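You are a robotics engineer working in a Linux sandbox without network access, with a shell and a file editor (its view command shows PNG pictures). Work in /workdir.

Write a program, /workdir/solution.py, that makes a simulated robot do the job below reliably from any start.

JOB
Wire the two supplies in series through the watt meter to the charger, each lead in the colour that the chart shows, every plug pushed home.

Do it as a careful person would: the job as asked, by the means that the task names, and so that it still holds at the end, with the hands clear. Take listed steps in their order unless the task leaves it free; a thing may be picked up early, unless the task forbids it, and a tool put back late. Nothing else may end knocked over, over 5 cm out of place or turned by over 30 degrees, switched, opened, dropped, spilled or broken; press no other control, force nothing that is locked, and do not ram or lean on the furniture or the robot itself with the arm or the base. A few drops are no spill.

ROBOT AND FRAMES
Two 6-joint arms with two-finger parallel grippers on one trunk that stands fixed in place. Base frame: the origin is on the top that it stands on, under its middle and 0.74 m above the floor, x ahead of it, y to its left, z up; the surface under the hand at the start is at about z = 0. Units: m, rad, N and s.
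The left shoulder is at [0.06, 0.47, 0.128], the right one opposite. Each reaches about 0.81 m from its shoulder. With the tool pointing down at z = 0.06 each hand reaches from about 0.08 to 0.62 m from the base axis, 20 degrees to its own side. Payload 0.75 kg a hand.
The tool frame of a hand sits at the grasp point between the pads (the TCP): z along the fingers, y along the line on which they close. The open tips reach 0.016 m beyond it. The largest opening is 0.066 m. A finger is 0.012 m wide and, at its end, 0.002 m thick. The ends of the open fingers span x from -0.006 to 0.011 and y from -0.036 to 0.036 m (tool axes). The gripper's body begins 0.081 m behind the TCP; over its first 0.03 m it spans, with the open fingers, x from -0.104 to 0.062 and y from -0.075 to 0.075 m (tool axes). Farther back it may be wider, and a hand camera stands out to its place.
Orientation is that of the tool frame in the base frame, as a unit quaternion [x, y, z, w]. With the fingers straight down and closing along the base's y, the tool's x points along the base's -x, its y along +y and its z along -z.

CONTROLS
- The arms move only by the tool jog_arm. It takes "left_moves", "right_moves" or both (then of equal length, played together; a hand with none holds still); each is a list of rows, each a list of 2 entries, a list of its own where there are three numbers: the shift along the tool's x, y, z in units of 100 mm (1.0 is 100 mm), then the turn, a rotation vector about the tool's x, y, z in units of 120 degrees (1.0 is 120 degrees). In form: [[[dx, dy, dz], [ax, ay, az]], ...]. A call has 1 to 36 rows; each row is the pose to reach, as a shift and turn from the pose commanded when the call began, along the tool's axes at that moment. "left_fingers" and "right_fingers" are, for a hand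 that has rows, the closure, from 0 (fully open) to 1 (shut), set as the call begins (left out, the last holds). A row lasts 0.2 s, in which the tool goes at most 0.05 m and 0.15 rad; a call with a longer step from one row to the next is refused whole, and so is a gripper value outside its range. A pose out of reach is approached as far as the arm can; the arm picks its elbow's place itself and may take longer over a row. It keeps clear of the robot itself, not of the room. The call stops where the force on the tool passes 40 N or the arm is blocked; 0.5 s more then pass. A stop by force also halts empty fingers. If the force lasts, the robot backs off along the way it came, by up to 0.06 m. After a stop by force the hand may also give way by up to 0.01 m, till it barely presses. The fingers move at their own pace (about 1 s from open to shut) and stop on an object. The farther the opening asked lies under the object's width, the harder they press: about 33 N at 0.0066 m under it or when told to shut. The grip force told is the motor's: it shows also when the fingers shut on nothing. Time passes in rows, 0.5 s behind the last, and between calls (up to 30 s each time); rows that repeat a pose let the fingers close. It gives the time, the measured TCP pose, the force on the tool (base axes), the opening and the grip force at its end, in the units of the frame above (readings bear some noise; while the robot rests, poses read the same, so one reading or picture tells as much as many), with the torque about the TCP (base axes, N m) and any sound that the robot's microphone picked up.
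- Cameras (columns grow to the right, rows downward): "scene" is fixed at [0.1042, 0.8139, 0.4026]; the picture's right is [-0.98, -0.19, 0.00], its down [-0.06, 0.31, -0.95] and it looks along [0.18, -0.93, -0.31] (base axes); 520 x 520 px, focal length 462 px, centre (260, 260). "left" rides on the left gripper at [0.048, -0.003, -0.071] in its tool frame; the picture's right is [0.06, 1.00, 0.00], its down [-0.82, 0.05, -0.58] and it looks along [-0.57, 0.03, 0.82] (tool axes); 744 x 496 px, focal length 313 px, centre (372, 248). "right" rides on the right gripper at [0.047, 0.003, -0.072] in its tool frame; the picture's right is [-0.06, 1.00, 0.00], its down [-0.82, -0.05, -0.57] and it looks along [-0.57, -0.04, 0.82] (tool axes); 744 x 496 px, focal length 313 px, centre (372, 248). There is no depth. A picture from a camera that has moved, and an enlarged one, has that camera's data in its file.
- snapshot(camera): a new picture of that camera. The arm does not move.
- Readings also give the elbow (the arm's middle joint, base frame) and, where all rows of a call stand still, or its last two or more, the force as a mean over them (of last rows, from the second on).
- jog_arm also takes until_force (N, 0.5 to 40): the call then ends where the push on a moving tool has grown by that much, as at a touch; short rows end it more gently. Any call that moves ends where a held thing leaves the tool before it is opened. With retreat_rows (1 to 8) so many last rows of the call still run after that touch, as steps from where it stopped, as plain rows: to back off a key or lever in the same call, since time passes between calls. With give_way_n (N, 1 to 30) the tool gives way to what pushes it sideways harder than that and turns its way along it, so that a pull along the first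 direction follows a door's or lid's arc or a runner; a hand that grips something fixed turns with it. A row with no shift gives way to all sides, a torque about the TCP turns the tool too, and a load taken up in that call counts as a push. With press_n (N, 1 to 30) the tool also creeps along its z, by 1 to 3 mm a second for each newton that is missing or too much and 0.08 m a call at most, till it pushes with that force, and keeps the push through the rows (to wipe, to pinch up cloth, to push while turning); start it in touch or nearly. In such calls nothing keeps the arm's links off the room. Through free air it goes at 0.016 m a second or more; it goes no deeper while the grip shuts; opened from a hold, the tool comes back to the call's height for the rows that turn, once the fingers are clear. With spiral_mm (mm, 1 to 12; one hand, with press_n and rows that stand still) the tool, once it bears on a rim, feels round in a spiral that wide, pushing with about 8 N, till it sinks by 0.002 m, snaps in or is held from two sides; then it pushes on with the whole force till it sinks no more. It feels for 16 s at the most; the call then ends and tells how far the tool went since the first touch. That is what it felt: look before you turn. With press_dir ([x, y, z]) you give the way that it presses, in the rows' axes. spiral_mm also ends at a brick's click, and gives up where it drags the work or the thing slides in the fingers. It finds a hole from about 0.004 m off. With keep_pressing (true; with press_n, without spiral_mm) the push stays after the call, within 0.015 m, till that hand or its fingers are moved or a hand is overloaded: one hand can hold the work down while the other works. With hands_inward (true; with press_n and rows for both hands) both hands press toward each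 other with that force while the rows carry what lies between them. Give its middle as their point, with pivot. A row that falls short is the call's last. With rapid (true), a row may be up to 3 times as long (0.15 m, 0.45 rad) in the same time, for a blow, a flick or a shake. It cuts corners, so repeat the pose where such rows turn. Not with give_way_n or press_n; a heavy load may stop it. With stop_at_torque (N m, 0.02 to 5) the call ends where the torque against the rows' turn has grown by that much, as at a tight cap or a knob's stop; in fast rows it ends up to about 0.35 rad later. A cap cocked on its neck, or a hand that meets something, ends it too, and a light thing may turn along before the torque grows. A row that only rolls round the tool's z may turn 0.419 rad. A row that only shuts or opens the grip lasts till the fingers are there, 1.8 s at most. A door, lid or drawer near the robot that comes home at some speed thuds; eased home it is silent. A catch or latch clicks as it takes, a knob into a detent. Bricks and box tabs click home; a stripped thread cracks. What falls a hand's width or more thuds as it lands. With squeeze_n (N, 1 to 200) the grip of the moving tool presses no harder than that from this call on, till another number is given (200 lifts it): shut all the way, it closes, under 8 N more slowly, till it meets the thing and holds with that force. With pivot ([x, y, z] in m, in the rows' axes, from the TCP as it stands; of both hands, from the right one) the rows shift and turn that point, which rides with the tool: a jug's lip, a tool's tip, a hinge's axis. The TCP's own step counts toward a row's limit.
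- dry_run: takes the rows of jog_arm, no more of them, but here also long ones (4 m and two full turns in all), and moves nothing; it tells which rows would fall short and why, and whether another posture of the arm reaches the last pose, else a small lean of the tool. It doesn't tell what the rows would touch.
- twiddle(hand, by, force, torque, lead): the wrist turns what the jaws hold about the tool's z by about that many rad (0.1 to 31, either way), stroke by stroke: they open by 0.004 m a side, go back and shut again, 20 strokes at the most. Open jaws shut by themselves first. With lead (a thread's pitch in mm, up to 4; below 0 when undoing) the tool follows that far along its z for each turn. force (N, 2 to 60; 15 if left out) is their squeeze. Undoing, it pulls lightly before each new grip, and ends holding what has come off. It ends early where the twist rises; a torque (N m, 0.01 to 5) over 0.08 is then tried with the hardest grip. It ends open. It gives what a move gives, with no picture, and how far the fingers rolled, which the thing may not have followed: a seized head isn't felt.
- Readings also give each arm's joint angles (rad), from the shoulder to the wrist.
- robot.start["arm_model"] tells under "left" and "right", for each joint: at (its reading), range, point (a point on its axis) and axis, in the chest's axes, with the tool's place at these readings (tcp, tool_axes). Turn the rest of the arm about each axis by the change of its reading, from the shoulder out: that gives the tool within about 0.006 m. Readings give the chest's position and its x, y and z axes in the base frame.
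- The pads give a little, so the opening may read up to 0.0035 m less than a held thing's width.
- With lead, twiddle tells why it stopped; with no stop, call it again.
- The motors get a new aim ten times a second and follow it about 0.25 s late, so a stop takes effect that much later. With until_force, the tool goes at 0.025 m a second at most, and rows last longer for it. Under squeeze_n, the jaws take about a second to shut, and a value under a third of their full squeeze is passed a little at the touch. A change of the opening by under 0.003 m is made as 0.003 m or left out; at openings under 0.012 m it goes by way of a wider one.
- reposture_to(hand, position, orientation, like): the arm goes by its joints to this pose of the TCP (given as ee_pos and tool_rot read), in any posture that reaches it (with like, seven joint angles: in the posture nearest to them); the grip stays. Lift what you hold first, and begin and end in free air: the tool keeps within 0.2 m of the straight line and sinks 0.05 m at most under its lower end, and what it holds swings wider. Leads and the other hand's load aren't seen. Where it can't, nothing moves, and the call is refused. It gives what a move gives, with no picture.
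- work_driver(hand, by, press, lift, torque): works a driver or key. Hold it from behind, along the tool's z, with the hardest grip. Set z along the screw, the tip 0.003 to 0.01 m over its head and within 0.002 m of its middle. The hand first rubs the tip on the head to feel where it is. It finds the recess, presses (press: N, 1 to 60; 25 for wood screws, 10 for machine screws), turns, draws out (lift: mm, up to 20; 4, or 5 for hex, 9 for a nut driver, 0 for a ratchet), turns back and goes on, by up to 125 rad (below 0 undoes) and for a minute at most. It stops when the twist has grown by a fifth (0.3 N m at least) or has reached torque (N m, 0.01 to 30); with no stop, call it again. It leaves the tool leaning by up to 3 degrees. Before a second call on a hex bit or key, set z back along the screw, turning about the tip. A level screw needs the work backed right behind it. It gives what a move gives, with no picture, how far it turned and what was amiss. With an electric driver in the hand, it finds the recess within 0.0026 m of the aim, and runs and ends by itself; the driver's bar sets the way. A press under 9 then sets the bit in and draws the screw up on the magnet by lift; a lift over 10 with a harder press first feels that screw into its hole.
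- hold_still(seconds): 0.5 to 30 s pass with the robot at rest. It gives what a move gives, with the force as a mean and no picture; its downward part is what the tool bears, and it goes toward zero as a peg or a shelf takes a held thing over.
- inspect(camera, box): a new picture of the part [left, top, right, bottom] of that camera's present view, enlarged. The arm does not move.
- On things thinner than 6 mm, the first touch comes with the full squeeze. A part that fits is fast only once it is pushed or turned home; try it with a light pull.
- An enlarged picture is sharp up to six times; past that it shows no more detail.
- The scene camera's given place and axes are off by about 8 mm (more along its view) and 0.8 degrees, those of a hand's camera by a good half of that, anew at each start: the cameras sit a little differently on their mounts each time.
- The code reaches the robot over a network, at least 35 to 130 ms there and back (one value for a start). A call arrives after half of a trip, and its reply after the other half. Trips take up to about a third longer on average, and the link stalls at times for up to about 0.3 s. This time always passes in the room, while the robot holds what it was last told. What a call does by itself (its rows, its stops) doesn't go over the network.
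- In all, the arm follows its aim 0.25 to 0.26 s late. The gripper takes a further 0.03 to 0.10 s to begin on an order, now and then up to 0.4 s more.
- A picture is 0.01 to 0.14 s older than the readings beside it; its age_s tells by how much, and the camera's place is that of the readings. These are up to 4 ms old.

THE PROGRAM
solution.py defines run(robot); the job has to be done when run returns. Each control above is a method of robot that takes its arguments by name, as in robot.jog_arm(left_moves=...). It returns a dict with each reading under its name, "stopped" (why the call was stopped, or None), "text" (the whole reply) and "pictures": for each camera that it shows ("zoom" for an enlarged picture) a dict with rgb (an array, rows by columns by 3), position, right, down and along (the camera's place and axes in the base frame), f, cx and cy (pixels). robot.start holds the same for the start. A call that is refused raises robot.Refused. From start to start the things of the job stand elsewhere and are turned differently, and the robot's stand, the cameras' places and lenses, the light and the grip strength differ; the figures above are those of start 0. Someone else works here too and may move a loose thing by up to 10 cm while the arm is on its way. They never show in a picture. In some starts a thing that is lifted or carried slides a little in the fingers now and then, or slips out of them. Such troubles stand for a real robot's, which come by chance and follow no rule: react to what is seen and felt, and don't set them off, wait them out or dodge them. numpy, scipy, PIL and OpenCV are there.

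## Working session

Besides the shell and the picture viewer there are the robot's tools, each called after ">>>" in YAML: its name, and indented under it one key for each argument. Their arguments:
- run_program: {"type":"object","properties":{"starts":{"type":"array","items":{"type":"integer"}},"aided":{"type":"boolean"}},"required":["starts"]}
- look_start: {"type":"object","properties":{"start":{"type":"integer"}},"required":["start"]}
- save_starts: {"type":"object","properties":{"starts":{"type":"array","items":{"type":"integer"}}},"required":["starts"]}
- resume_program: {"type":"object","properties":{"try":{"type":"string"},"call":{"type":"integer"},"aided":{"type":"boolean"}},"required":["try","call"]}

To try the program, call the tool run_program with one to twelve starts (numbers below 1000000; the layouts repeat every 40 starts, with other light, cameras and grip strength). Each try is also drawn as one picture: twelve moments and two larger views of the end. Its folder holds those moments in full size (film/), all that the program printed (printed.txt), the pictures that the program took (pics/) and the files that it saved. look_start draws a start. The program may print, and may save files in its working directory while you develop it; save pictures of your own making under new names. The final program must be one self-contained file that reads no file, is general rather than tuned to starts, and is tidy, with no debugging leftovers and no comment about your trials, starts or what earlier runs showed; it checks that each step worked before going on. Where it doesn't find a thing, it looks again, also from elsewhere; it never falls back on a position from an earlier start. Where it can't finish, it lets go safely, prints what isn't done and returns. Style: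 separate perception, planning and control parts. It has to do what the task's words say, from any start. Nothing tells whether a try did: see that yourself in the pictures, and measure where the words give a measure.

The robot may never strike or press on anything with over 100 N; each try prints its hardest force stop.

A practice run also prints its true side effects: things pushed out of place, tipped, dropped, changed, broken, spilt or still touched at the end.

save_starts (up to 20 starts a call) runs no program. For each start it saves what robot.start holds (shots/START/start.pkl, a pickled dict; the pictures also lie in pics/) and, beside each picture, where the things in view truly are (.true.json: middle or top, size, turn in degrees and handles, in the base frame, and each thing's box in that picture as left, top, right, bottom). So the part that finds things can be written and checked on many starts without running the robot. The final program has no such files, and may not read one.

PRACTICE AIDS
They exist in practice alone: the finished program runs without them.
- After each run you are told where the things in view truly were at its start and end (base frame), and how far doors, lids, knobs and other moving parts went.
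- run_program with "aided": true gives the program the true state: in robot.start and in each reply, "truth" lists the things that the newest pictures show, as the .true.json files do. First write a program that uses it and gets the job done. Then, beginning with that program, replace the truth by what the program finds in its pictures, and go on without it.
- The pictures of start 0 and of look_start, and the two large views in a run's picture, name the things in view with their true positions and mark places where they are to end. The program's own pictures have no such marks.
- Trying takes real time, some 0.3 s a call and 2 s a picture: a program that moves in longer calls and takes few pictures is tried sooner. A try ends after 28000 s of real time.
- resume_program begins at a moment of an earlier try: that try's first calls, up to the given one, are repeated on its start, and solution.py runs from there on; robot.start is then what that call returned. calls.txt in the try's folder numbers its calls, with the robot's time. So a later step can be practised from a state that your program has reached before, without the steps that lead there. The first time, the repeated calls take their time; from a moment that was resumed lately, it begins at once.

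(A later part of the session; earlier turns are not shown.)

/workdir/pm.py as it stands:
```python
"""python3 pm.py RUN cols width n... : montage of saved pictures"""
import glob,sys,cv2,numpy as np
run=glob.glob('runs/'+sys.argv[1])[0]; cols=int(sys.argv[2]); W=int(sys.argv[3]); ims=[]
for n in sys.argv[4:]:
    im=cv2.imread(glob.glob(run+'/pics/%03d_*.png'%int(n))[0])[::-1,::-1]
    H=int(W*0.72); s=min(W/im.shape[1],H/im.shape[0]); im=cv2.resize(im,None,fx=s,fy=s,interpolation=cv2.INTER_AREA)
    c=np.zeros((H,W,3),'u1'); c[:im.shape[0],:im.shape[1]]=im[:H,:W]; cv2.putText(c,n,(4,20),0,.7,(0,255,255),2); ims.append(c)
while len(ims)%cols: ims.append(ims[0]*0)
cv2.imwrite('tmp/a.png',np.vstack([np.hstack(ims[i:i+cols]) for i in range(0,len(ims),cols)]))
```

```bash
cd /workdir && cmp built.py solution.py && echo same; ls runs/039_start426/film; ls runs/039_start426/pics | grep png | tail -8
```

```text
same
00_0s.png
01_41s.png
02_101s.png
03_147s.png
04_225s.png
05_336s.png
06_484s.png
07_685s.png
08_957s.png
09_1130s.png
10_1320s.png
11_1520s.png
725_zoom.png
727_zoom.png
753_zoom.png
757_zoom.png
759_zoom.png
761_zoom.png
763_zoom.png
767_zoom.png
```

View /workdir/runs/039_start426/film.png

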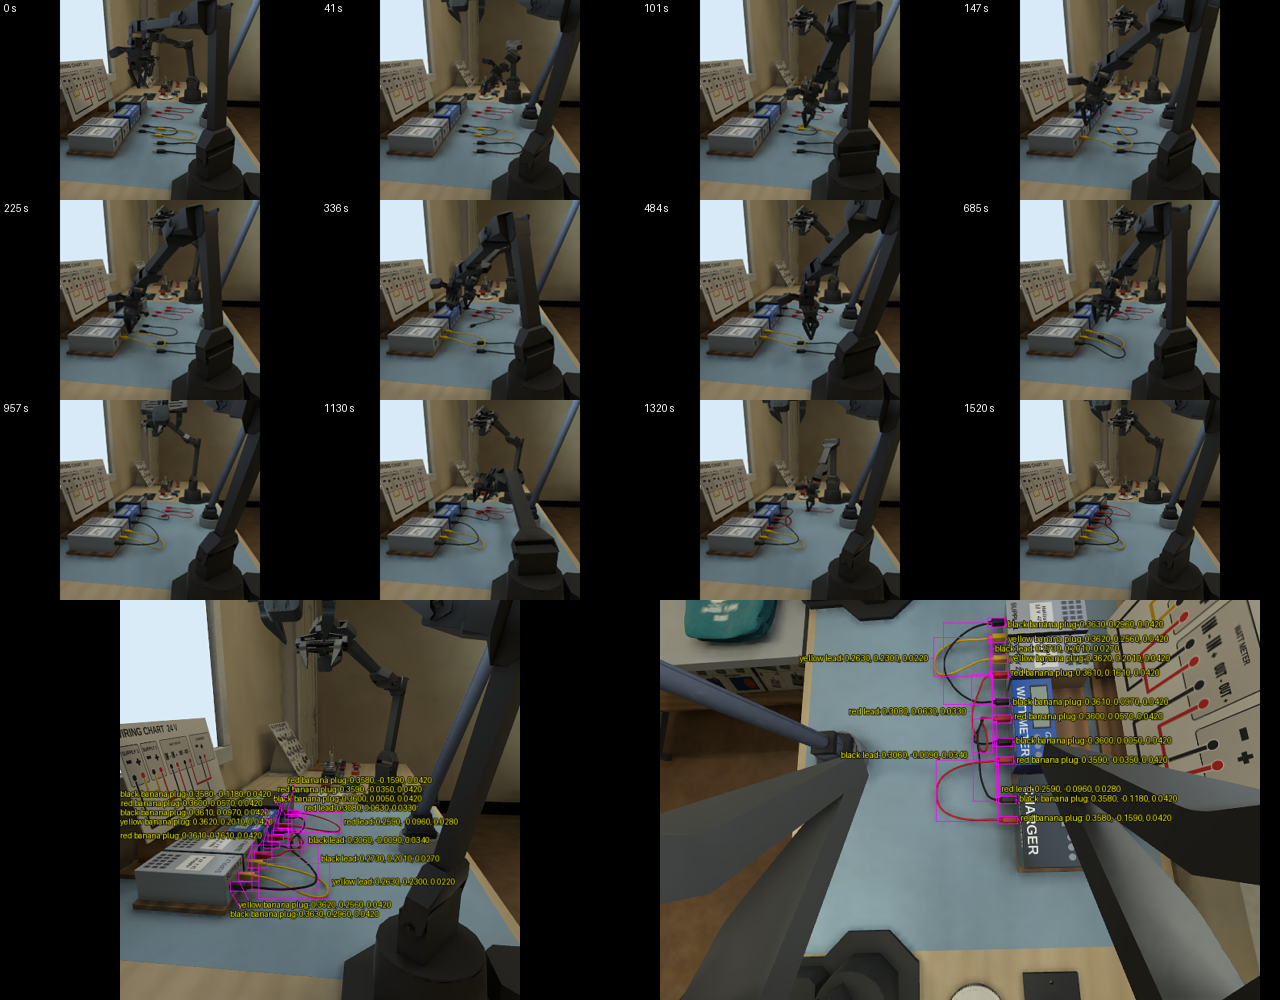

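```bash
cd /workdir && python3 pm.py 039_start426 3 600 753 757 759 761 763 767
```

```text
(no output)
```

View /workdir/tmp/a.png

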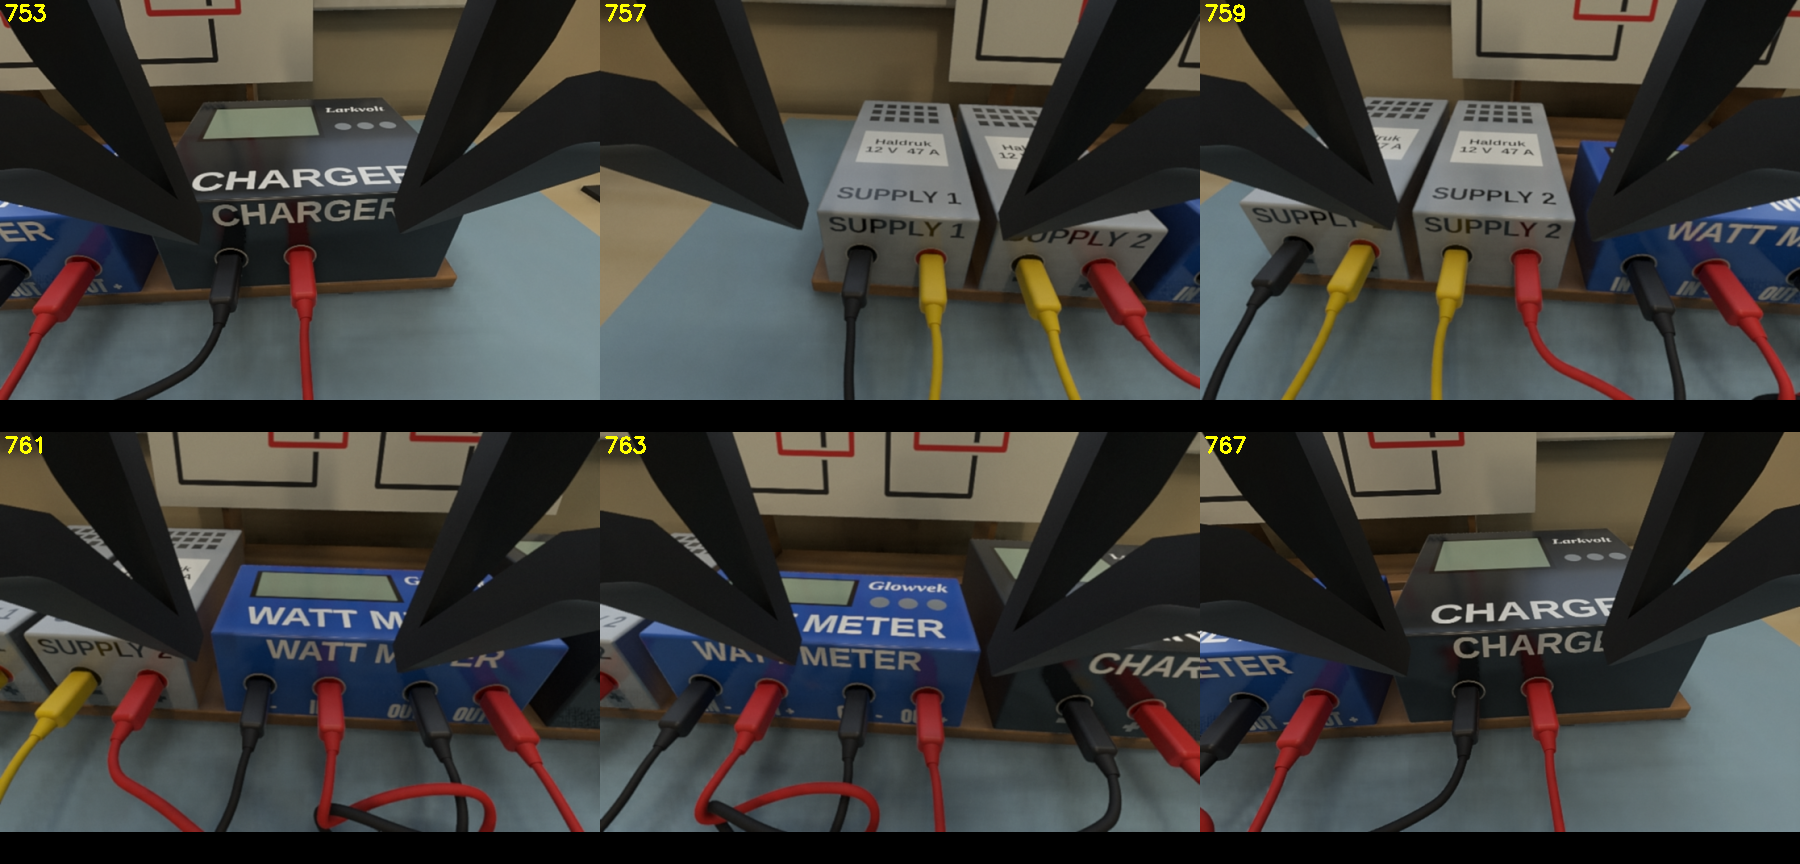

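```bash
cd /workdir && grep -n "print(\|open(\|pickle\|truth\|__import__\|time\.\|os\.\|sys\." solution.py | cut -c1-160; echo ---; grep -n "#" solution.py | grep -v "# ====" | cut -c1-150; echo ---; grep -n -i "trial\|\btry\b.*\"\"\"\|earlier\|tuned\|layout\|debug\|todo\|experiment" solution.py | cut -c1-160
```

```text
2067:            print("The chart could not be read; the leads get the customary colours.")
2085:            print(f"Setback: {setback}.")
2101:                print(f"Setback while clearing the hand: {setback}.")
2405:        print("All five leads are plugged in, and every plug is home.")
2409:            print(f"Not done: the {job.colour_for(name)} plug for {name} is not home.")
2410:    print("The job could not be finished and checked.")
---
20:# Known shapes
26:# Socket name: (place along the panel, brightness of the panel between disc and white rim).
34:# The series circuit: the two sockets of each link, the left one first.
40:# Bare places on the front edge of the boxes' tops: (place along the panel, height).
50:JOINTS = [0, 1, 3, 4, 5, 6]  # The six joints that turn, among the seven that are read.
52:FINGERTIP = np.array([0.0095, 0.0, 0.016])  # The shut fingers' corner nearest the camera, in the tool's frame.
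64:# Geometry
182:# Perception: pictures
247:# Perception: the sockets on the front panel
422:# Perception: one plug's exact pose, from its outline
443:END_FOR_END = Pose.flat(-BODY_LENGTH, 0, np.pi)  # A plug's body in the same place, the other way round.
551:# Perception: the hand's own fingers
601:# Perception: where the hands and the rig truly are
675:# Perception: plugs and cables on the mat
679:# What the leads' colours look like, relative to the mat's.
682:GLARE_CELLS = (110, 300)  # The size of a plug's top, which can shine as bright as the mat.
895:CLEAR_SCORE = 1.05  # A plug that scores less is partly hidden, or is something else.
1092:# Perception: the wiring chart
1095:CHART_BEHIND = 0.245  # From the rig's panel to the chart.
1134:# Planning
1139:SPRING_BACK = 0.012  # How much less than its cable a dragged plug moves.
1140:LAYING_LENGTH = 0.16  # How far the hand draws back while it lowers a hanging lead onto the mat.
1141:GRIP_POINT = FINGERTIP - [4.5 * MM, 0, 4.5 * MM]  # The spot between the pads that a plug's axis passes.
1517:# Control: one arm and its hand
1522:SNAG_TORQUES = np.array([2.4, 3.8, 5.0, 1.0, 4.3, 0.8])  # More than the joints' friction can account for.
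1523:HOLDING = 0.5 * MM  # Fingers that shut farther than this hold nothing.
1786:# Control: one plug into one socket
1789:ENTERED = 5.5 * MM  # From this depth on, a pin is past its socket's funnel.
1790:CLASPED = 9.0 * MM  # From this depth on, the socket holds the plug by itself.
1791:# Wrenches that rock a plug in its socket, in the rig's axes.
1884:# Control: looking round
1887:STATION = np.array([0.25, 0.2, 0.55])  # Where the left camera looks down from; the right one opposite.
1888:# Where the left camera sees most of the panel from: its place, and the hand's yaw and pitch in degrees.
2020:# Control: the job
2024:FAILED_FITS = (ValueError, IndexError, cv2.error)  # What a fit to a picture that shows too little can raise.
2028:# A plug that is seen farther off the panel is not home: one that was heard to snap in, and any other.
2106:    # ---- Looking ----
2154:    # ---- Moving leads ----
2279:    # ---- Plugging in ----
---
902:    `misread` are plugs of earlier maps, each with what a close look found instead, which may be None.
```

>>> run_program:
  starts: [436,437,438,439,441,445,447,461,466,470,472,475]
  aided: false

```text
start 436: the program ran to its end; ended at 1060 s after 527 calls; force stops 0; side effects: none; picture: runs/040_start436/film.png
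truly, at the start (base frame, m): yellow lead middle [0.188, 0.125, 0.003]; yellow banana plug middle [0.286, 0.165, 0.007], turned -85.0 degrees; yellow banana plug middle [0.292, 0.103, 0.007], turned -85.0 degrees; black lead middle [0.184, 0.25, 0.003]; black banana plug middle [0.286, 0.279, 0.007], turned -91.0 degrees; black banana plug middle [0.285, 0.217, 0.007], turned -91.0 degrees; red lead middle [0.185, -0.039, 0.004]; red banana plug middle [0.285, -0.063, 0.007], turned -122.0 degrees; red banana plug middle [0.263, -0.112, 0.007], turned -117.0 degrees; black lead middle [0.213, 0.019, 0.004]; black banana plug middle [0.315, 0.051, 0.007], turned -90.0 degrees; black banana plug middle [0.315, -0.011, 0.007], turned -90.0 degrees; red lead middle [0.15, -0.262, 0.003]; red banana plug middle [0.243, -0.212, 0.007], turned -79.0 degrees; red banana plug middle [0.256, -0.273, 0.007], turned -79.0 degrees; charging rig middle [0.451, 0.022, 0.043], turned -90.0 degrees
truly, at the end (base frame, m): yellow lead middle [0.254, 0.218, 0.021]; yellow banana plug middle [0.353, 0.245, 0.042], turned -90.0 degrees; yellow banana plug middle [0.353, 0.19, 0.042], turned -90.0 degrees; black lead middle [0.264, 0.185, 0.025]; black banana plug middle [0.353, 0.285, 0.042], turned -89.0 degrees; black banana plug middle [0.353, 0.086, 0.042], turned -91.0 degrees; red lead middle [0.254, 0.098, 0.023]; red banana plug middle [0.352, 0.15, 0.042], turned -90.0 degrees; red banana plug middle [0.353, 0.046, 0.042], turned -90.0 degrees; black lead middle [0.255, -0.068, 0.026]; black banana plug middle [0.353, -0.006, 0.042], turned -90.0 degrees; black banana plug middle [0.353, -0.13, 0.042], turned -90.0 degrees; red lead middle [0.255, -0.108, 0.024]; red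 banana plug middle [0.353, -0.046, 0.042], turned -90.0 degrees; red banana plug middle [0.353, -0.17, 0.042], turned -90.0 degrees
All five leads are plugged in, and every plug is home.

start 437: the program ran to its end; ended at 1002 s after 506 calls; force stops 0; side effects: none; picture: runs/040_start437/film.png
truly, at the start (base frame, m): yellow lead middle [0.224, 0.146, 0.003]; yellow banana plug middle [0.322, 0.189, 0.007], turned -83.0 degrees; yellow banana plug middle [0.329, 0.128, 0.007], turned -83.0 degrees; black lead middle [0.171, 0.261, 0.003]; black banana plug middle [0.258, 0.322, 0.007], turned -72.0 degrees; black banana plug middle [0.277, 0.263, 0.007], turned -72.0 degrees; red lead middle [0.211, -0.082, 0.003]; red banana plug middle [0.317, -0.069, 0.007], turned -100.0 degrees; red banana plug middle [0.306, -0.13, 0.007], turned -100.0 degrees; black lead middle [0.223, 0.014, 0.003]; black banana plug middle [0.32, 0.057, 0.007], turned -83.0 degrees; black banana plug middle [0.328, -0.004, 0.007], turned -83.0 degrees; red lead middle [0.175, -0.278, 0.003]; red banana plug middle [0.267, -0.224, 0.007], turned -77.0 degrees; red banana plug middle [0.281, -0.285, 0.007], turned -77.0 degrees; charging rig middle [0.462, 0.044, 0.043], turned -90.0 degrees
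truly, at the end (base frame, m): yellow lead middle [0.264, 0.238, 0.022]; yellow banana plug middle [0.363, 0.266, 0.042], turned -90.0 degrees; yellow banana plug middle [0.363, 0.211, 0.042], turned -90.0 degrees; black lead middle [0.273, 0.206, 0.028]; black banana plug middle [0.363, 0.306, 0.042], turned -89.0 degrees; black banana plug middle [0.364, 0.107, 0.042], turned -90.0 degrees; red lead middle [0.264, 0.119, 0.027]; red banana plug middle [0.363, 0.171, 0.042], turned -90.0 degrees; red banana plug middle [0.364, 0.067, 0.042], turned -90.0 degrees; black lead middle [0.267, -0.047, 0.024]; black banana plug middle [0.364, 0.015, 0.042], turned -90.0 degrees; black banana plug middle [0.365, -0.109, 0.042], turned -90.0 degrees; red lead middle [0.266, -0.088, 0.027]; red banana plug middle [0.365, -0.025, 0.042], turned -89.0 degrees; red banana plug middle [0.365, -0.149, 0.042], turned -90.0 degrees
All five leads are plugged in, and every plug is home.

start 438: the program ran to its end; ended at 1150 s after 585 calls; force stops 0; side effects: none; picture: runs/040_start438/film.png
truly, at the start (base frame, m): yellow lead middle [0.207, 0.172, 0.003]; yellow banana plug middle [0.311, 0.193, 0.007], turned -96.0 degrees; yellow banana plug middle [0.305, 0.131, 0.007], turned -96.0 degrees; black lead middle [0.187, 0.315, 0.003]; black banana plug middle [0.288, 0.347, 0.007], turned -90.0 degrees; black banana plug middle [0.289, 0.285, 0.007], turned -90.0 degrees; red lead middle [0.164, -0.135, 0.003]; red banana plug middle [0.241, -0.062, 0.007], turned -63.0 degrees; red banana plug middle [0.269, -0.117, 0.007], turned -63.0 degrees; black lead middle [0.203, 0.049, 0.003]; black banana plug middle [0.301, 0.091, 0.007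], turned -84.0 degrees; black banana plug middle [0.307, 0.029, 0.007], turned -84.0 degrees; red lead middle [0.209, -0.267, 0.003]; red banana plug middle [0.301, -0.214, 0.007], turned -77.0 degrees; red banana plug middle [0.315, -0.275, 0.007], turned -77.0 degrees; charging rig middle [0.454, 0.013, 0.043], turned -91.0 degrees
truly, at the end (base frame, m): yellow lead middle [0.26, 0.211, 0.027]; yellow banana plug middle [0.361, 0.238, 0.042], turned -91.0 degrees; yellow banana plug middle [0.36, 0.183, 0.042], turned -91.0 degrees; black lead middle [0.271, 0.179, 0.027]; black banana plug middle [0.362, 0.277, 0.042], turned -91.0 degrees; black banana plug middle [0.358, 0.079, 0.042], turned -92.0 degrees; red lead middle [0.26, 0.093, 0.022]; red banana plug middle [0.359, 0.143, 0.042], turned -91.0 degrees; red banana plug middle [0.357, 0.039, 0.042], turned -91.0 degrees; black lead middle [0.256, -0.073, 0.026]; black banana plug middle [0.356, -0.013, 0.042], turned -91.0 degrees; black banana plug middle [0.353, -0.137, 0.042], turned -92.0 degrees; red lead middle [0.256, -0.113, 0.024]; red banana plug middle [0.355, -0.053, 0.042], turned -91.0 degrees; red banana plug middle [0.352, -0.177, 0.042], turned -92.0 degrees
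All five leads are plugged in, and every plug is home.

start 439: the program ran to its end; ended at 1102 s after 537 calls; force stops 0; side effects: none; picture: runs/040_start439/film.png
truly, at the start (base frame, m): yellow lead middle [0.183, 0.087, 0.004]; yellow banana plug middle [0.251, 0.168, 0.007], turned -56.0 degrees; yellow banana plug middle [0.282, 0.125, 0.007], turned -54.0 degrees; black lead middle [0.197, 0.295, 0.003]; black banana plug middle [0.303, 0.29, 0.007], turned -110.0 degrees; black banana plug middle [0.282, 0.232, 0.007], turned -110.0 degrees; red lead middle [0.177, -0.097, 0.003]; red banana plug middle [0.272, -0.049, 0.007], turned -80.0 degrees; red banana plug middle [0.283, -0.111, 0.007], turned -80.0 degrees; black lead middle [0.187, 0.043, 0.004]; black banana plug middle [0.292, 0.05, 0.007], turned -100.0 degrees; black banana plug middle [0.281, 0.003, 0.007], turned -98.0 degrees; red lead middle [0.184, -0.221, 0.003]; red banana plug middle [0.29, -0.213, 0.007], turned -103.0 degrees; red banana plug middle [0.276, -0.273, 0.007], turned -103.0 degrees; charging rig middle [0.446, 0.011, 0.043], turned -90.0 degrees
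truly, at the end (base frame, m): yellow lead middle [0.249, 0.205, 0.029]; yellow banana plug middle [0.349, 0.178, 0.042], turned 90.0 degrees; yellow banana plug middle [0.348, 0.233, 0.042], turned 90.0 degrees; black lead middle [0.259, 0.173, 0.025]; black banana plug middle [0.349, 0.273, 0.042], turned -89.0 degrees; black banana plug middle [0.348, 0.074, 0.042], turned -91.0 degrees; red lead middle [0.249, 0.086, 0.025]; red banana plug middle [0.349, 0.138, 0.042], turned -90.0 degrees; red banana plug middle [0.348, 0.034, 0.042], turned -90.0 degrees; black lead middle [0.25, -0.079, 0.026]; black banana plug middle [0.349, -0.018, 0.042], turned -91.0 degrees; black banana plug middle [0.348, -0.142, 0.042], turned -90.0 degrees; red lead middle [0.25, -0.12, 0.024]; red banana plug middle [0.349, -0.058, 0.042], turned -90.0 degrees; red banana plug middle [0.348, -0.182, 0.042], turned -90.0 degrees
All five leads are plugged in, and every plug is home.

start 441: the program ran to its end; ended at 1109 s after 540 calls; force stops 0; side effects: none; picture: runs/040_start441/film.png
truly, at the start (base frame, m): yellow lead middle [0.136, 0.07, 0.003]; yellow banana plug middle [0.241, 0.088, 0.007], turned -97.0 degrees; yellow banana plug middle [0.233, 0.027, 0.007], turned -97.0 degrees; black lead middle [0.219, 0.189, 0.003]; black banana plug middle [0.323, 0.213, 0.007], turned -94.0 degrees; black banana plug middle [0.319, 0.151, 0.007], turned -94.0 degrees; red lead middle [0.16, -0.095, 0.005]; red banana plug middle [0.253, -0.077, 0.008], turned 109.0 degrees; red banana plug middle [0.237, -0.154, 0.007], turned 45.0 degrees; black lead middle [0.204, 0.007, 0.004]; black banana plug middle [0.305, 0.02, 0.007], turned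 -94.0 degrees; black banana plug middle [0.301, -0.041, 0.007], turned -94.0 degrees; red lead middle [0.189, -0.204, 0.003]; red banana plug middle [0.295, -0.203, 0.007], turned -107.0 degrees; red banana plug middle [0.278, -0.263, 0.007], turned -106.0 degrees; charging rig middle [0.455, 0.042, 0.043], turned -90.0 degrees
truly, at the end (base frame, m): yellow lead middle [0.257, 0.237, 0.025]; yellow banana plug middle [0.357, 0.265, 0.042], turned -90.0 degrees; yellow banana plug middle [0.356, 0.21, 0.042], turned -90.0 degrees; black lead middle [0.268, 0.206, 0.024]; black banana plug middle [0.357, 0.304, 0.042], turned -90.0 degrees; black banana plug middle [0.357, 0.106, 0.042], turned -91.0 degrees; red lead middle [0.271, 0.119, 0.034]; red banana plug middle [0.357, 0.169, 0.042], turned 90.0 degrees; red banana plug middle [0.357, 0.066, 0.042], turned 89.0 degrees; black lead middle [0.259, -0.04, 0.025]; black banana plug middle [0.357, 0.014, 0.042], turned -90.0 degrees; black banana plug middle [0.356, -0.11, 0.042], turned -90.0 degrees; red lead middle [0.258, -0.088, 0.026]; red banana plug middle [0.356, -0.026, 0.042], turned -90.0 degrees; red banana plug middle [0.356, -0.15, 0.042], turned -90.0 degrees
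All five leads are plugged in, and every plug is home.

start 445: the program ran to its end; ended at 1170 s after 595 calls; force stops 0; side effects: none; picture: runs/040_start445/film.png
truly, at the start (base frame, m): yellow lead middle [0.204, 0.304, 0.006]; yellow banana plug middle [0.282, 0.236, 0.007], turned -148.0 degrees; yellow banana plug middle [0.239, 0.203, 0.007], turned -145.0 degrees; black lead middle [0.208, 0.308, 0.028]; black banana plug middle [0.278, 0.379, 0.007], turned -55.0 degrees; black banana plug middle [0.312, 0.317, 0.009], turned 6.0 degrees; red lead middle [0.176, -0.011, 0.003]; red banana plug middle [0.283, -0.003, 0.007], turned -103.0 degrees; red banana plug middle [0.268, -0.063, 0.007], turned -103.0 degrees; black lead middle [0.17, 0.083, 0.003]; black banana plug middle [0.263, 0.132, 0.007], turned -78.0 degrees; black banana plug middle [0.276, 0.072, 0.007], turned -79.0 degrees; red lead middle [0.319, -0.243, 0.003]; red banana plug middle [0.425, -0.227, 0.007], turned -98.0 degrees; red banana plug middle [0.416, -0.288, 0.007], turned -98.0 degrees; charging rig middle [0.451, 0.112, 0.043], turned -90.0 degrees
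truly, at the end (base frame, m): yellow lead middle [0.254, 0.307, 0.023]; yellow banana plug middle [0.353, 0.335, 0.042], turned -90.0 degrees; yellow banana plug middle [0.353, 0.28, 0.042], turned -90.0 degrees; black lead middle [0.264, 0.27, 0.032]; black banana plug middle [0.353, 0.176, 0.042], turned 90.0 degrees; black banana plug middle [0.353, 0.374, 0.042], turned 90.0 degrees; red lead middle [0.253, 0.188, 0.028]; red banana plug middle [0.353, 0.24, 0.042], turned -90.0 degrees; red banana plug middle [0.354, 0.136, 0.042], turned -90.0 degrees; black lead middle [0.256, 0.021, 0.023]; black banana plug middle [0.354, 0.083, 0.042], turned -90.0 degrees; black banana plug middle [0.354, -0.04, 0.042], turned -90.0 degrees; red lead middle [0.256, -0.019, 0.025]; red banana plug middle [0.354, 0.044, 0.042], turned -90.0 degrees; red banana plug middle [0.354, -0.08, 0.042], turned -90.0 degrees
All five leads are plugged in, and every plug is home.

start 447: the program ran to its end; ended at 1490 s after 712 calls; force stops 0; side effects: none; picture: runs/040_start447/film.png
truly, at the start (base frame, m): yellow lead middle [0.116, 0.084, 0.004]; yellow banana plug middle [0.18, 0.167, 0.007], turned -56.0 degrees; yellow banana plug middle [0.219, 0.117, 0.007], turned -56.0 degrees; black lead middle [0.081, 0.23, 0.003]; black banana plug middle [0.175, 0.279, 0.007], turned -79.0 degrees; black banana plug middle [0.186, 0.219, 0.007], turned -79.0 degrees; red lead middle [0.158, -0.139, 0.003]; red banana plug middle [0.229, -0.06, 0.007], turned -57.0 degrees; red banana plug middle [0.262, -0.113, 0.007], turned -57.0 degrees; black lead middle [0.118, 0.02, 0.004]; black banana plug middle [0.216, 0.058, 0.007], turned -88.0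 degrees; black banana plug middle [0.224, -0.006, 0.007], turned -87.0 degrees; red lead middle [0.069, -0.221, 0.003]; red banana plug middle [0.172, -0.194, 0.007], turned -92.0 degrees; red banana plug middle [0.169, -0.256, 0.007], turned -92.0 degrees; charging rig middle [0.405, 0.019, 0.043], turned -88.0 degrees
truly, at the end (base frame, m): yellow lead middle [0.263, 0.142, 0.041]; yellow banana plug middle [0.302, 0.182, 0.042], turned -87.0 degrees; yellow banana plug middle [0.3, 0.237, 0.042], turned -87.0 degrees; black lead middle [0.213, 0.175, 0.025]; black banana plug middle [0.299, 0.277, 0.042], turned -87.0 degrees; black banana plug middle [0.305, 0.079, 0.042], turned -89.0 degrees; red lead middle [0.205, 0.091, 0.031]; red banana plug middle [0.303, 0.143, 0.042], turned -88.0 degrees; red banana plug middle [0.307, 0.039, 0.042], turned -88.0 degrees; black lead middle [0.269, -0.016, 0.038]; black banana plug middle [0.308, -0.013, 0.042], turned -89.0 degrees; black banana plug middle [0.313, -0.137, 0.042], turned -90.0 degrees; red lead middle [0.214, -0.118, 0.025]; red banana plug middle [0.309, -0.053, 0.042], turned -88.0 degrees; red banana plug middle [0.314, -0.177, 0.042], turned -88.0 degrees
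All five leads are plugged in, and every plug is home.

start 461: the program ran to its end; ended at 1503 s after 715 calls; force stops 0; side effects: none; picture: runs/040_start461/film.png
truly, at the start (base frame, m): yellow lead middle [0.197, 0.168, 0.003]; yellow banana plug middle [0.272, 0.243, 0.007], turned -62.0 degrees; yellow banana plug middle [0.301, 0.188, 0.007], turned -62.0 degrees; black lead middle [0.323, 0.358, 0.003]; black banana plug middle [0.405, 0.426, 0.007], turned -67.0 degrees; black banana plug middle [0.429, 0.369, 0.007], turned -67.0 degrees; red lead middle [0.216, 0.065, 0.003]; red banana plug middle [0.33, 0.066, 0.007], turned -102.0 degrees; red banana plug middle [0.296, 0.004, 0.007], turned -106.0 degrees; black lead middle [0.213, 0.07, 0.006]; black banana plug middle [0.314, 0.101, 0.007], turned -90.0 degrees; black banana plug middle [0.315, 0.041, 0.007], turned -88.0 degrees; red lead middle [0.195, -0.203, 0.003]; red banana plug middle [0.293, -0.162, 0.007], turned -84.0 degrees; red banana plug middle [0.299, -0.223, 0.007], turned -84.0 degrees; charging rig middle [0.457, 0.032, 0.043], turned -89.0 degrees
truly, at the end (base frame, m): yellow lead middle [0.257, 0.225, 0.025]; yellow banana plug middle [0.356, 0.253, 0.042], turned -89.0 degrees; yellow banana plug middle [0.357, 0.198, 0.042], turned -89.0 degrees; black lead middle [0.267, 0.192, 0.028]; black banana plug middle [0.356, 0.293, 0.042], turned -89.0 degrees; black banana plug middle [0.358, 0.095, 0.042], turned -90.0 degrees; red lead middle [0.26, 0.105, 0.022]; red banana plug middle [0.358, 0.158, 0.042], turned -89.0 degrees; red banana plug middle [0.359, 0.054, 0.042], turned -89.0 degrees; black lead middle [0.293, -0.092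, 0.03]; black banana plug middle [0.36, 0.002, 0.042], turned -88.0 degrees; black banana plug middle [0.362, -0.121, 0.042], turned -90.0 degrees; red lead middle [0.263, -0.101, 0.023]; red banana plug middle [0.361, -0.038, 0.042], turned -89.0 degrees; red banana plug middle [0.361, -0.162, 0.042], turned -89.0 degrees
Setback: the socket was not made out.
Setback: the fingers didn't shut on the plug alone.
Setback: the fingers didn't shut on the plug alone.
Setback: the fingers didn't shut on the plug alone.
Setback: the fingers didn't shut on the plug alone.
Setback: the fingers didn't shut on the plug alone.
All five leads are plugged in, and every plug is home.

start 466: the program ran to its end; ended at 1335 s after 652 calls; force stops 0; side effects: none; picture: runs/040_start466/film.png
truly, at the start (base frame, m): yellow lead middle [0.14, 0.128, 0.004]; yellow banana plug middle [0.244, 0.151, 0.007], turned -94.0 degrees; yellow banana plug middle [0.238, 0.085, 0.007], turned -97.0 degrees; black lead middle [0.12, 0.235, 0.003]; black banana plug middle [0.217, 0.278, 0.007], turned -83.0 degrees; black banana plug middle [0.224, 0.216, 0.007], turned -83.0 degrees; red lead middle [0.192, -0.102, 0.003]; red banana plug middle [0.299, -0.096, 0.007], turned -104.0 degrees; red banana plug middle [0.284, -0.156, 0.007], turned -104.0 degrees; black lead middle [0.22, 0.091, 0.003]; black banana plug middle [0.323, 0.116, 0.007], turned -93.0 degrees; black banana plug middle [0.32, 0.055, 0.007], turned -93.0 degrees; red lead middle [0.129, -0.217, 0.003]; red banana plug middle [0.233, -0.193, 0.007], turned -94.0 degrees; red banana plug middle [0.228, -0.255, 0.007], turned -94.0 degrees; charging rig middle [0.458, 0.032, 0.043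], turned -91.0 degrees
truly, at the end (base frame, m): yellow lead middle [0.263, 0.229, 0.022]; yellow banana plug middle [0.362, 0.256, 0.042], turned -91.0 degrees; yellow banana plug middle [0.362, 0.201, 0.042], turned -91.0 degrees; black lead middle [0.272, 0.199, 0.028]; black banana plug middle [0.363, 0.296, 0.042], turned -90.0 degrees; black banana plug middle [0.361, 0.097, 0.042], turned -91.0 degrees; red lead middle [0.261, 0.111, 0.028]; red banana plug middle [0.362, 0.161, 0.042], turned -91.0 degrees; red banana plug middle [0.36, 0.057, 0.042], turned -90.0 degrees; black lead middle [0.262, -0.056, 0.022]; black banana plug middle [0.36, 0.005, 0.042], turned -91.0 degrees; black banana plug middle [0.358, -0.119, 0.042], turned -91.0 degrees; red lead middle [0.26, -0.095, 0.024]; red banana plug middle [0.359, -0.035, 0.042], turned -91.0 degrees; red banana plug middle [0.356, -0.159, 0.042], turned -91.0 degrees
All five leads are plugged in, and every plug is home.

start 470: the program ran to its end; ended at 1145 s after 560 calls; force stops 0; side effects: none; picture: runs/040_start470/film.png
truly, at the start (base frame, m): yellow lead middle [0.138, 0.206, 0.004]; yellow banana plug middle [0.234, 0.143, 0.007], turned -136.0 degrees; yellow banana plug middle [0.182, 0.121, 0.007], turned -129.0 degrees; black lead middle [0.125, 0.213, 0.006]; black banana plug middle [0.179, 0.299, 0.007], turned -54.0 degrees; black banana plug middle [0.24, 0.239, 0.007], turned -67.0 degrees; red lead middle [0.153, -0.092, 0.003]; red banana plug middle [0.255, -0.061, 0.007], turned -90.0 degrees; red banana plug middle [0.254, -0.123, 0.007], turned -90.0 degrees; black lead middle [0.117, 0.028, 0.003]; black banana plug middle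 [0.216, 0.067, 0.007], turned -86.0 degrees; black banana plug middle [0.221, 0.005, 0.007], turned -86.0 degrees; red lead middle [0.156, -0.191, 0.003]; red banana plug middle [0.257, -0.159, 0.007], turned -89.0 degrees; red banana plug middle [0.258, -0.221, 0.007], turned -89.0 degrees; charging rig middle [0.412, 0.037, 0.043], turned -90.0 degrees
truly, at the end (base frame, m): yellow lead middle [0.222, 0.236, 0.033]; yellow banana plug middle [0.315, 0.26, 0.042], turned 90.0 degrees; yellow banana plug middle [0.315, 0.206, 0.042], turned 89.0 degrees; black lead middle [0.228, 0.201, 0.021]; black banana plug middle [0.316, 0.3, 0.042], turned -90.0 degrees; black banana plug middle [0.314, 0.102, 0.042], turned -91.0 degrees; red lead middle [0.215, 0.115, 0.024]; red banana plug middle [0.315, 0.165, 0.042], turned -90.0 degrees; red banana plug middle [0.313, 0.062, 0.042], turned -91.0 degrees; black lead middle [0.215, -0.052, 0.024]; black banana plug middle [0.314, 0.009, 0.042], turned -90.0 degrees; black banana plug middle [0.313, -0.114, 0.042], turned -91.0 degrees; red lead middle [0.214, -0.092, 0.026]; red banana plug middle [0.313, -0.031, 0.042], turned -90.0 degrees; red banana plug middle [0.312, -0.154, 0.042], turned -91.0 degrees
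Setback: a pose is out of the left arm's reach.
All five leads are plugged in, and every plug is home.

start 472: the program ran to its end; ended at 1101 s after 541 calls; force stops 0; side effects: none; picture: runs/040_start472/film.png
truly, at the start (base frame, m): yellow lead middle [0.203, 0.141, 0.003]; yellow banana plug middle [0.306, 0.169, 0.007], turned -92.0 degrees; yellow banana plug middle [0.304, 0.107, 0.007], turned -92.0 degrees; black lead middle [0.113, 0.261, 0.003]; black banana plug middle [0.216, 0.291, 0.007], turned -91.0 degrees; black banana plug middle [0.215, 0.229, 0.007], turned -91.0 degrees; red lead middle [0.183, -0.081, 0.003]; red banana plug middle [0.289, -0.067, 0.007], turned -99.0 degrees; red banana plug middle [0.279, -0.128, 0.007], turned -99.0 degrees; black lead middle [0.199, 0.023, 0.003]; black banana plug middle [0.301, 0.052, 0.007], turned -91.0 degrees; black banana plug middle [0.3, -0.01, 0.007], turned -91.0 degrees; red lead middle [0.316, -0.314, 0.003]; red banana plug middle [0.42, -0.292, 0.007], turned -95.0 degrees; red banana plug middle [0.415, -0.354, 0.007], turned -95.0 degrees; charging rig middle [0.456, 0.042, 0.043], turned -89.0 degrees
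truly, at the end (base frame, m): yellow lead middle [0.256, 0.234, 0.022]; yellow banana plug middle [0.354, 0.263, 0.042], turned -89.0 degrees; yellow banana plug middle [0.356, 0.208, 0.042], turned -89.0 degrees; black lead middle [0.266, 0.202, 0.028]; black banana plug middle [0.355, 0.303, 0.042], turned -89.0 degrees; black banana plug middle [0.357, 0.104, 0.042], turned -90.0 degrees; red lead middle [0.257, 0.115, 0.027]; red banana plug middle [0.356, 0.168, 0.042], turned -89.0 degrees; red banana plug middle [0.358, 0.064, 0.042], turned -90.0 degrees; black lead middle [0.261, -0.051, 0.024]; black banana plug middle [0.358, 0.012, 0.042], turned -89.0 degrees; black banana plug middle [0.36, -0.112, 0.042], turned -90.0 degrees; red lead middle [0.261, -0.091, 0.026]; red banana plug middle [0.359, -0.028, 0.042], turned -89.0 degrees; red banana plug middle [0.36, -0.152, 0.042], turned -90.0 degrees
All five leads are plugged in, and every plug is home.

start 475: the program ran to its end; ended at 1997 s after 866 calls; force stops 0; side effects: none; picture: runs/040_start475/film.png
truly, at the start (base frame, m): yellow lead middle [0.109, 0.108, 0.003]; yellow banana plug middle [0.213, 0.132, 0.007], turned -94.0 degrees; yellow banana plug middle [0.208, 0.07, 0.007], turned -94.0 degrees; black lead middle [0.17, 0.306, 0.003]; black banana plug middle [0.276, 0.318, 0.007], turned -101.0 degrees; black banana plug middle [0.264, 0.257, 0.007], turned -101.0 degrees; red lead middle [0.158, -0.192, 0.004]; red banana plug middle [0.226, -0.099, 0.007], turned -49.0 degrees; red banana plug middle [0.255, -0.165, 0.007], turned -54.0 degrees; black lead middle [0.136, -0.073, 0.003]; black banana plug middle [0.21, 0.004, 0.007],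 turned -61.0 degrees; black banana plug middle [0.24, -0.05, 0.007], turned -60.0 degrees; red lead middle [0.147, -0.227, 0.004]; red banana plug middle [0.262, -0.249, 0.007], turned -115.0 degrees; red banana plug middle [0.189, -0.331, 0.007], turned -140.0 degrees; charging rig middle [0.4, -0.024, 0.043], turned -90.0 degrees
truly, at the end (base frame, m): yellow lead middle [0.203, 0.17, 0.022]; yellow banana plug middle [0.302, 0.198, 0.042], turned -90.0 degrees; yellow banana plug middle [0.302, 0.143, 0.042], turned -90.0 degrees; black lead middle [0.211, 0.138, 0.028]; black banana plug middle [0.301, 0.238, 0.042], turned -89.0 degrees; black banana plug middle [0.302, 0.039, 0.042], turned -90.0 degrees; red lead middle [0.219, 0.055, 0.038]; red banana plug middle [0.302, 0.103, 0.042], turned 91.0 degrees; red banana plug middle [0.302, -0.001, 0.042], turned 90.0 degrees; black lead middle [0.203, -0.116, 0.024]; black banana plug middle [0.301, -0.053, 0.042], turned -90.0 degrees; black banana plug middle [0.301, -0.177, 0.042], turned -90.0 degrees; red lead middle [0.203, -0.155, 0.026]; red banana plug middle [0.302, -0.093, 0.042], turned -90.0 degrees; red banana plug middle [0.302, -0.217, 0.042], turned -90.0 degrees
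Setback: the socket was not made out.
Setback: the plug has turned too far in the fingers.
All five leads are plugged in, and every plug is home.
```

```bash
cd /workdir && for r in runs/037_start400 runs/038_start412 runs/039_start424 runs/040_start475; do cmp solution.py $r/solution.py && echo "$r same"; done; ls -d runs/03[789]_* runs/040_* | wc -l; grep -l "every plug is home" runs/03[789]_*/printed.txt runs/040_*/printed.txt | wc -l; echo "tries with setbacks:"; grep -l Setback runs/03[789]_*/printed.txt runs/040_*/printed.txt | wc -l; grep -h Setback runs/03[789]_*/printed.txt runs/040_*/printed.txt | sort | uniq -c | sort -rn; grep -H "no longer\|turned too far\|snagged\|was stopped" runs/03[789]_*/printed.txt runs/040_*/printed.txt | sed 's#runs/...._*##; s#/printed.txt##'
```

```text
runs/037_start400 same
runs/038_start412 same
runs/039_start424 same
runs/040_start475 same
48
48
tries with setbacks:
11
      6 Setback: the fingers didn't shut on the plug alone.
      4 Setback: the plug has turned too far in the fingers.
      3 Setback: the right arm was stopped.
      2 Setback: the socket was not made out.
      2 Setback: the plug doesn't lie as it was mapped.
      2 Setback: the lead snagged.
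      2 Setback: no loose plug is in sight and within reach.
      1 Setback: the plug is no longer in the hand.
      1 Setback: the fingers didn't catch the cable.
      1 Setback: a pose is out of the right arm's reach.
      1 Setback: a pose is out of the left arm's reach.
start401:Setback: the plug is no longer in the hand.
start404:Setback: the plug has turned too far in the fingers.
start404:Setback: the right arm was stopped.
start407:Setback: the lead snagged.
start419:Setback: the right arm was stopped.
start419:Setback: the right arm was stopped.
start421:Setback: the plug has turned too far in the fingers.
start426:Setback: the lead snagged.
start432:Setback: the plug has turned too far in the fingers.
start475:Setback: the plug has turned too far in the fingers.
```

View /workdir/runs/040_start461/film.png

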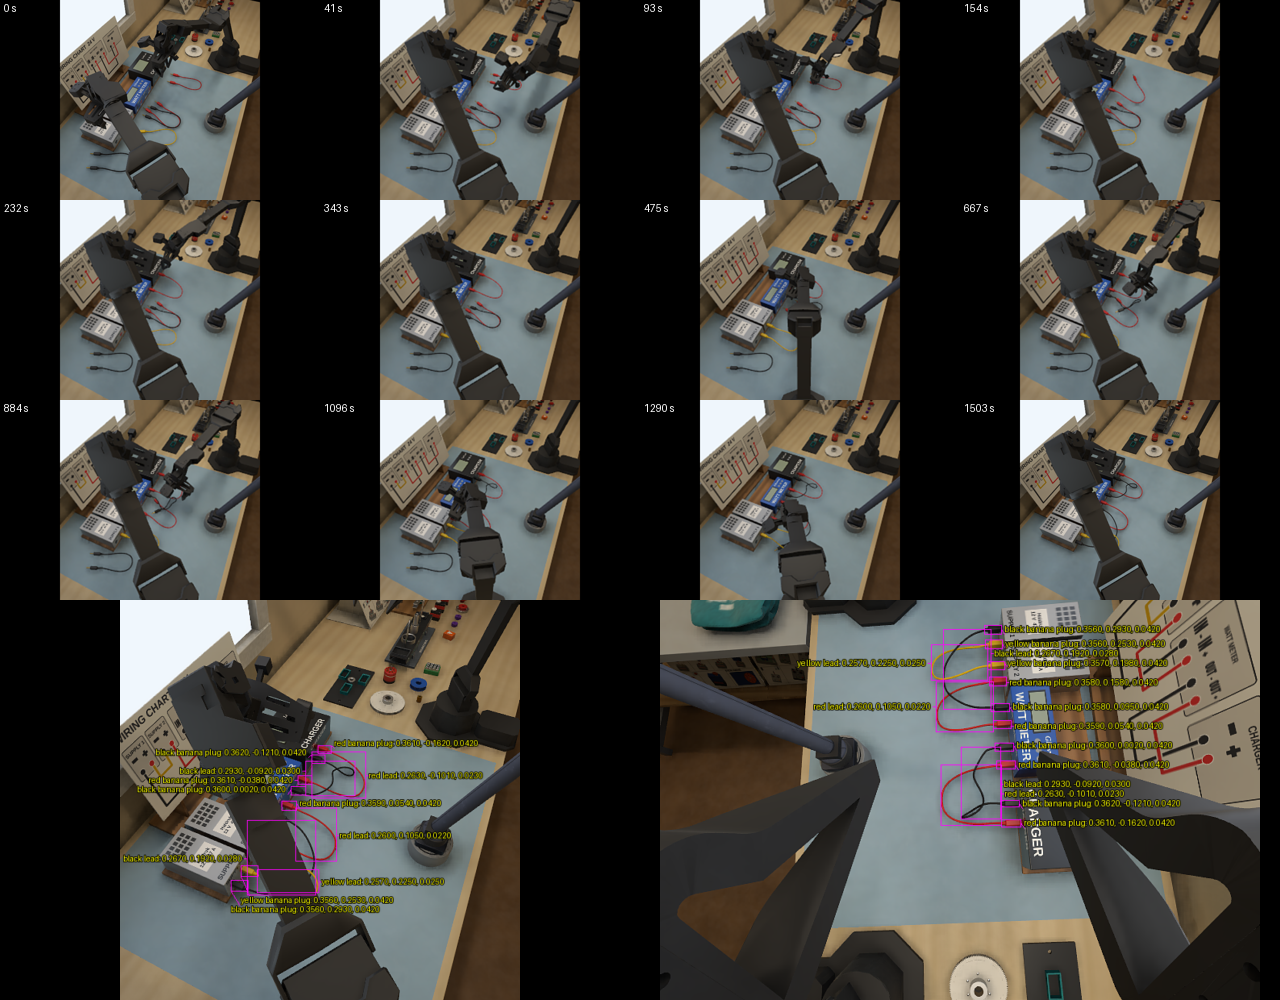

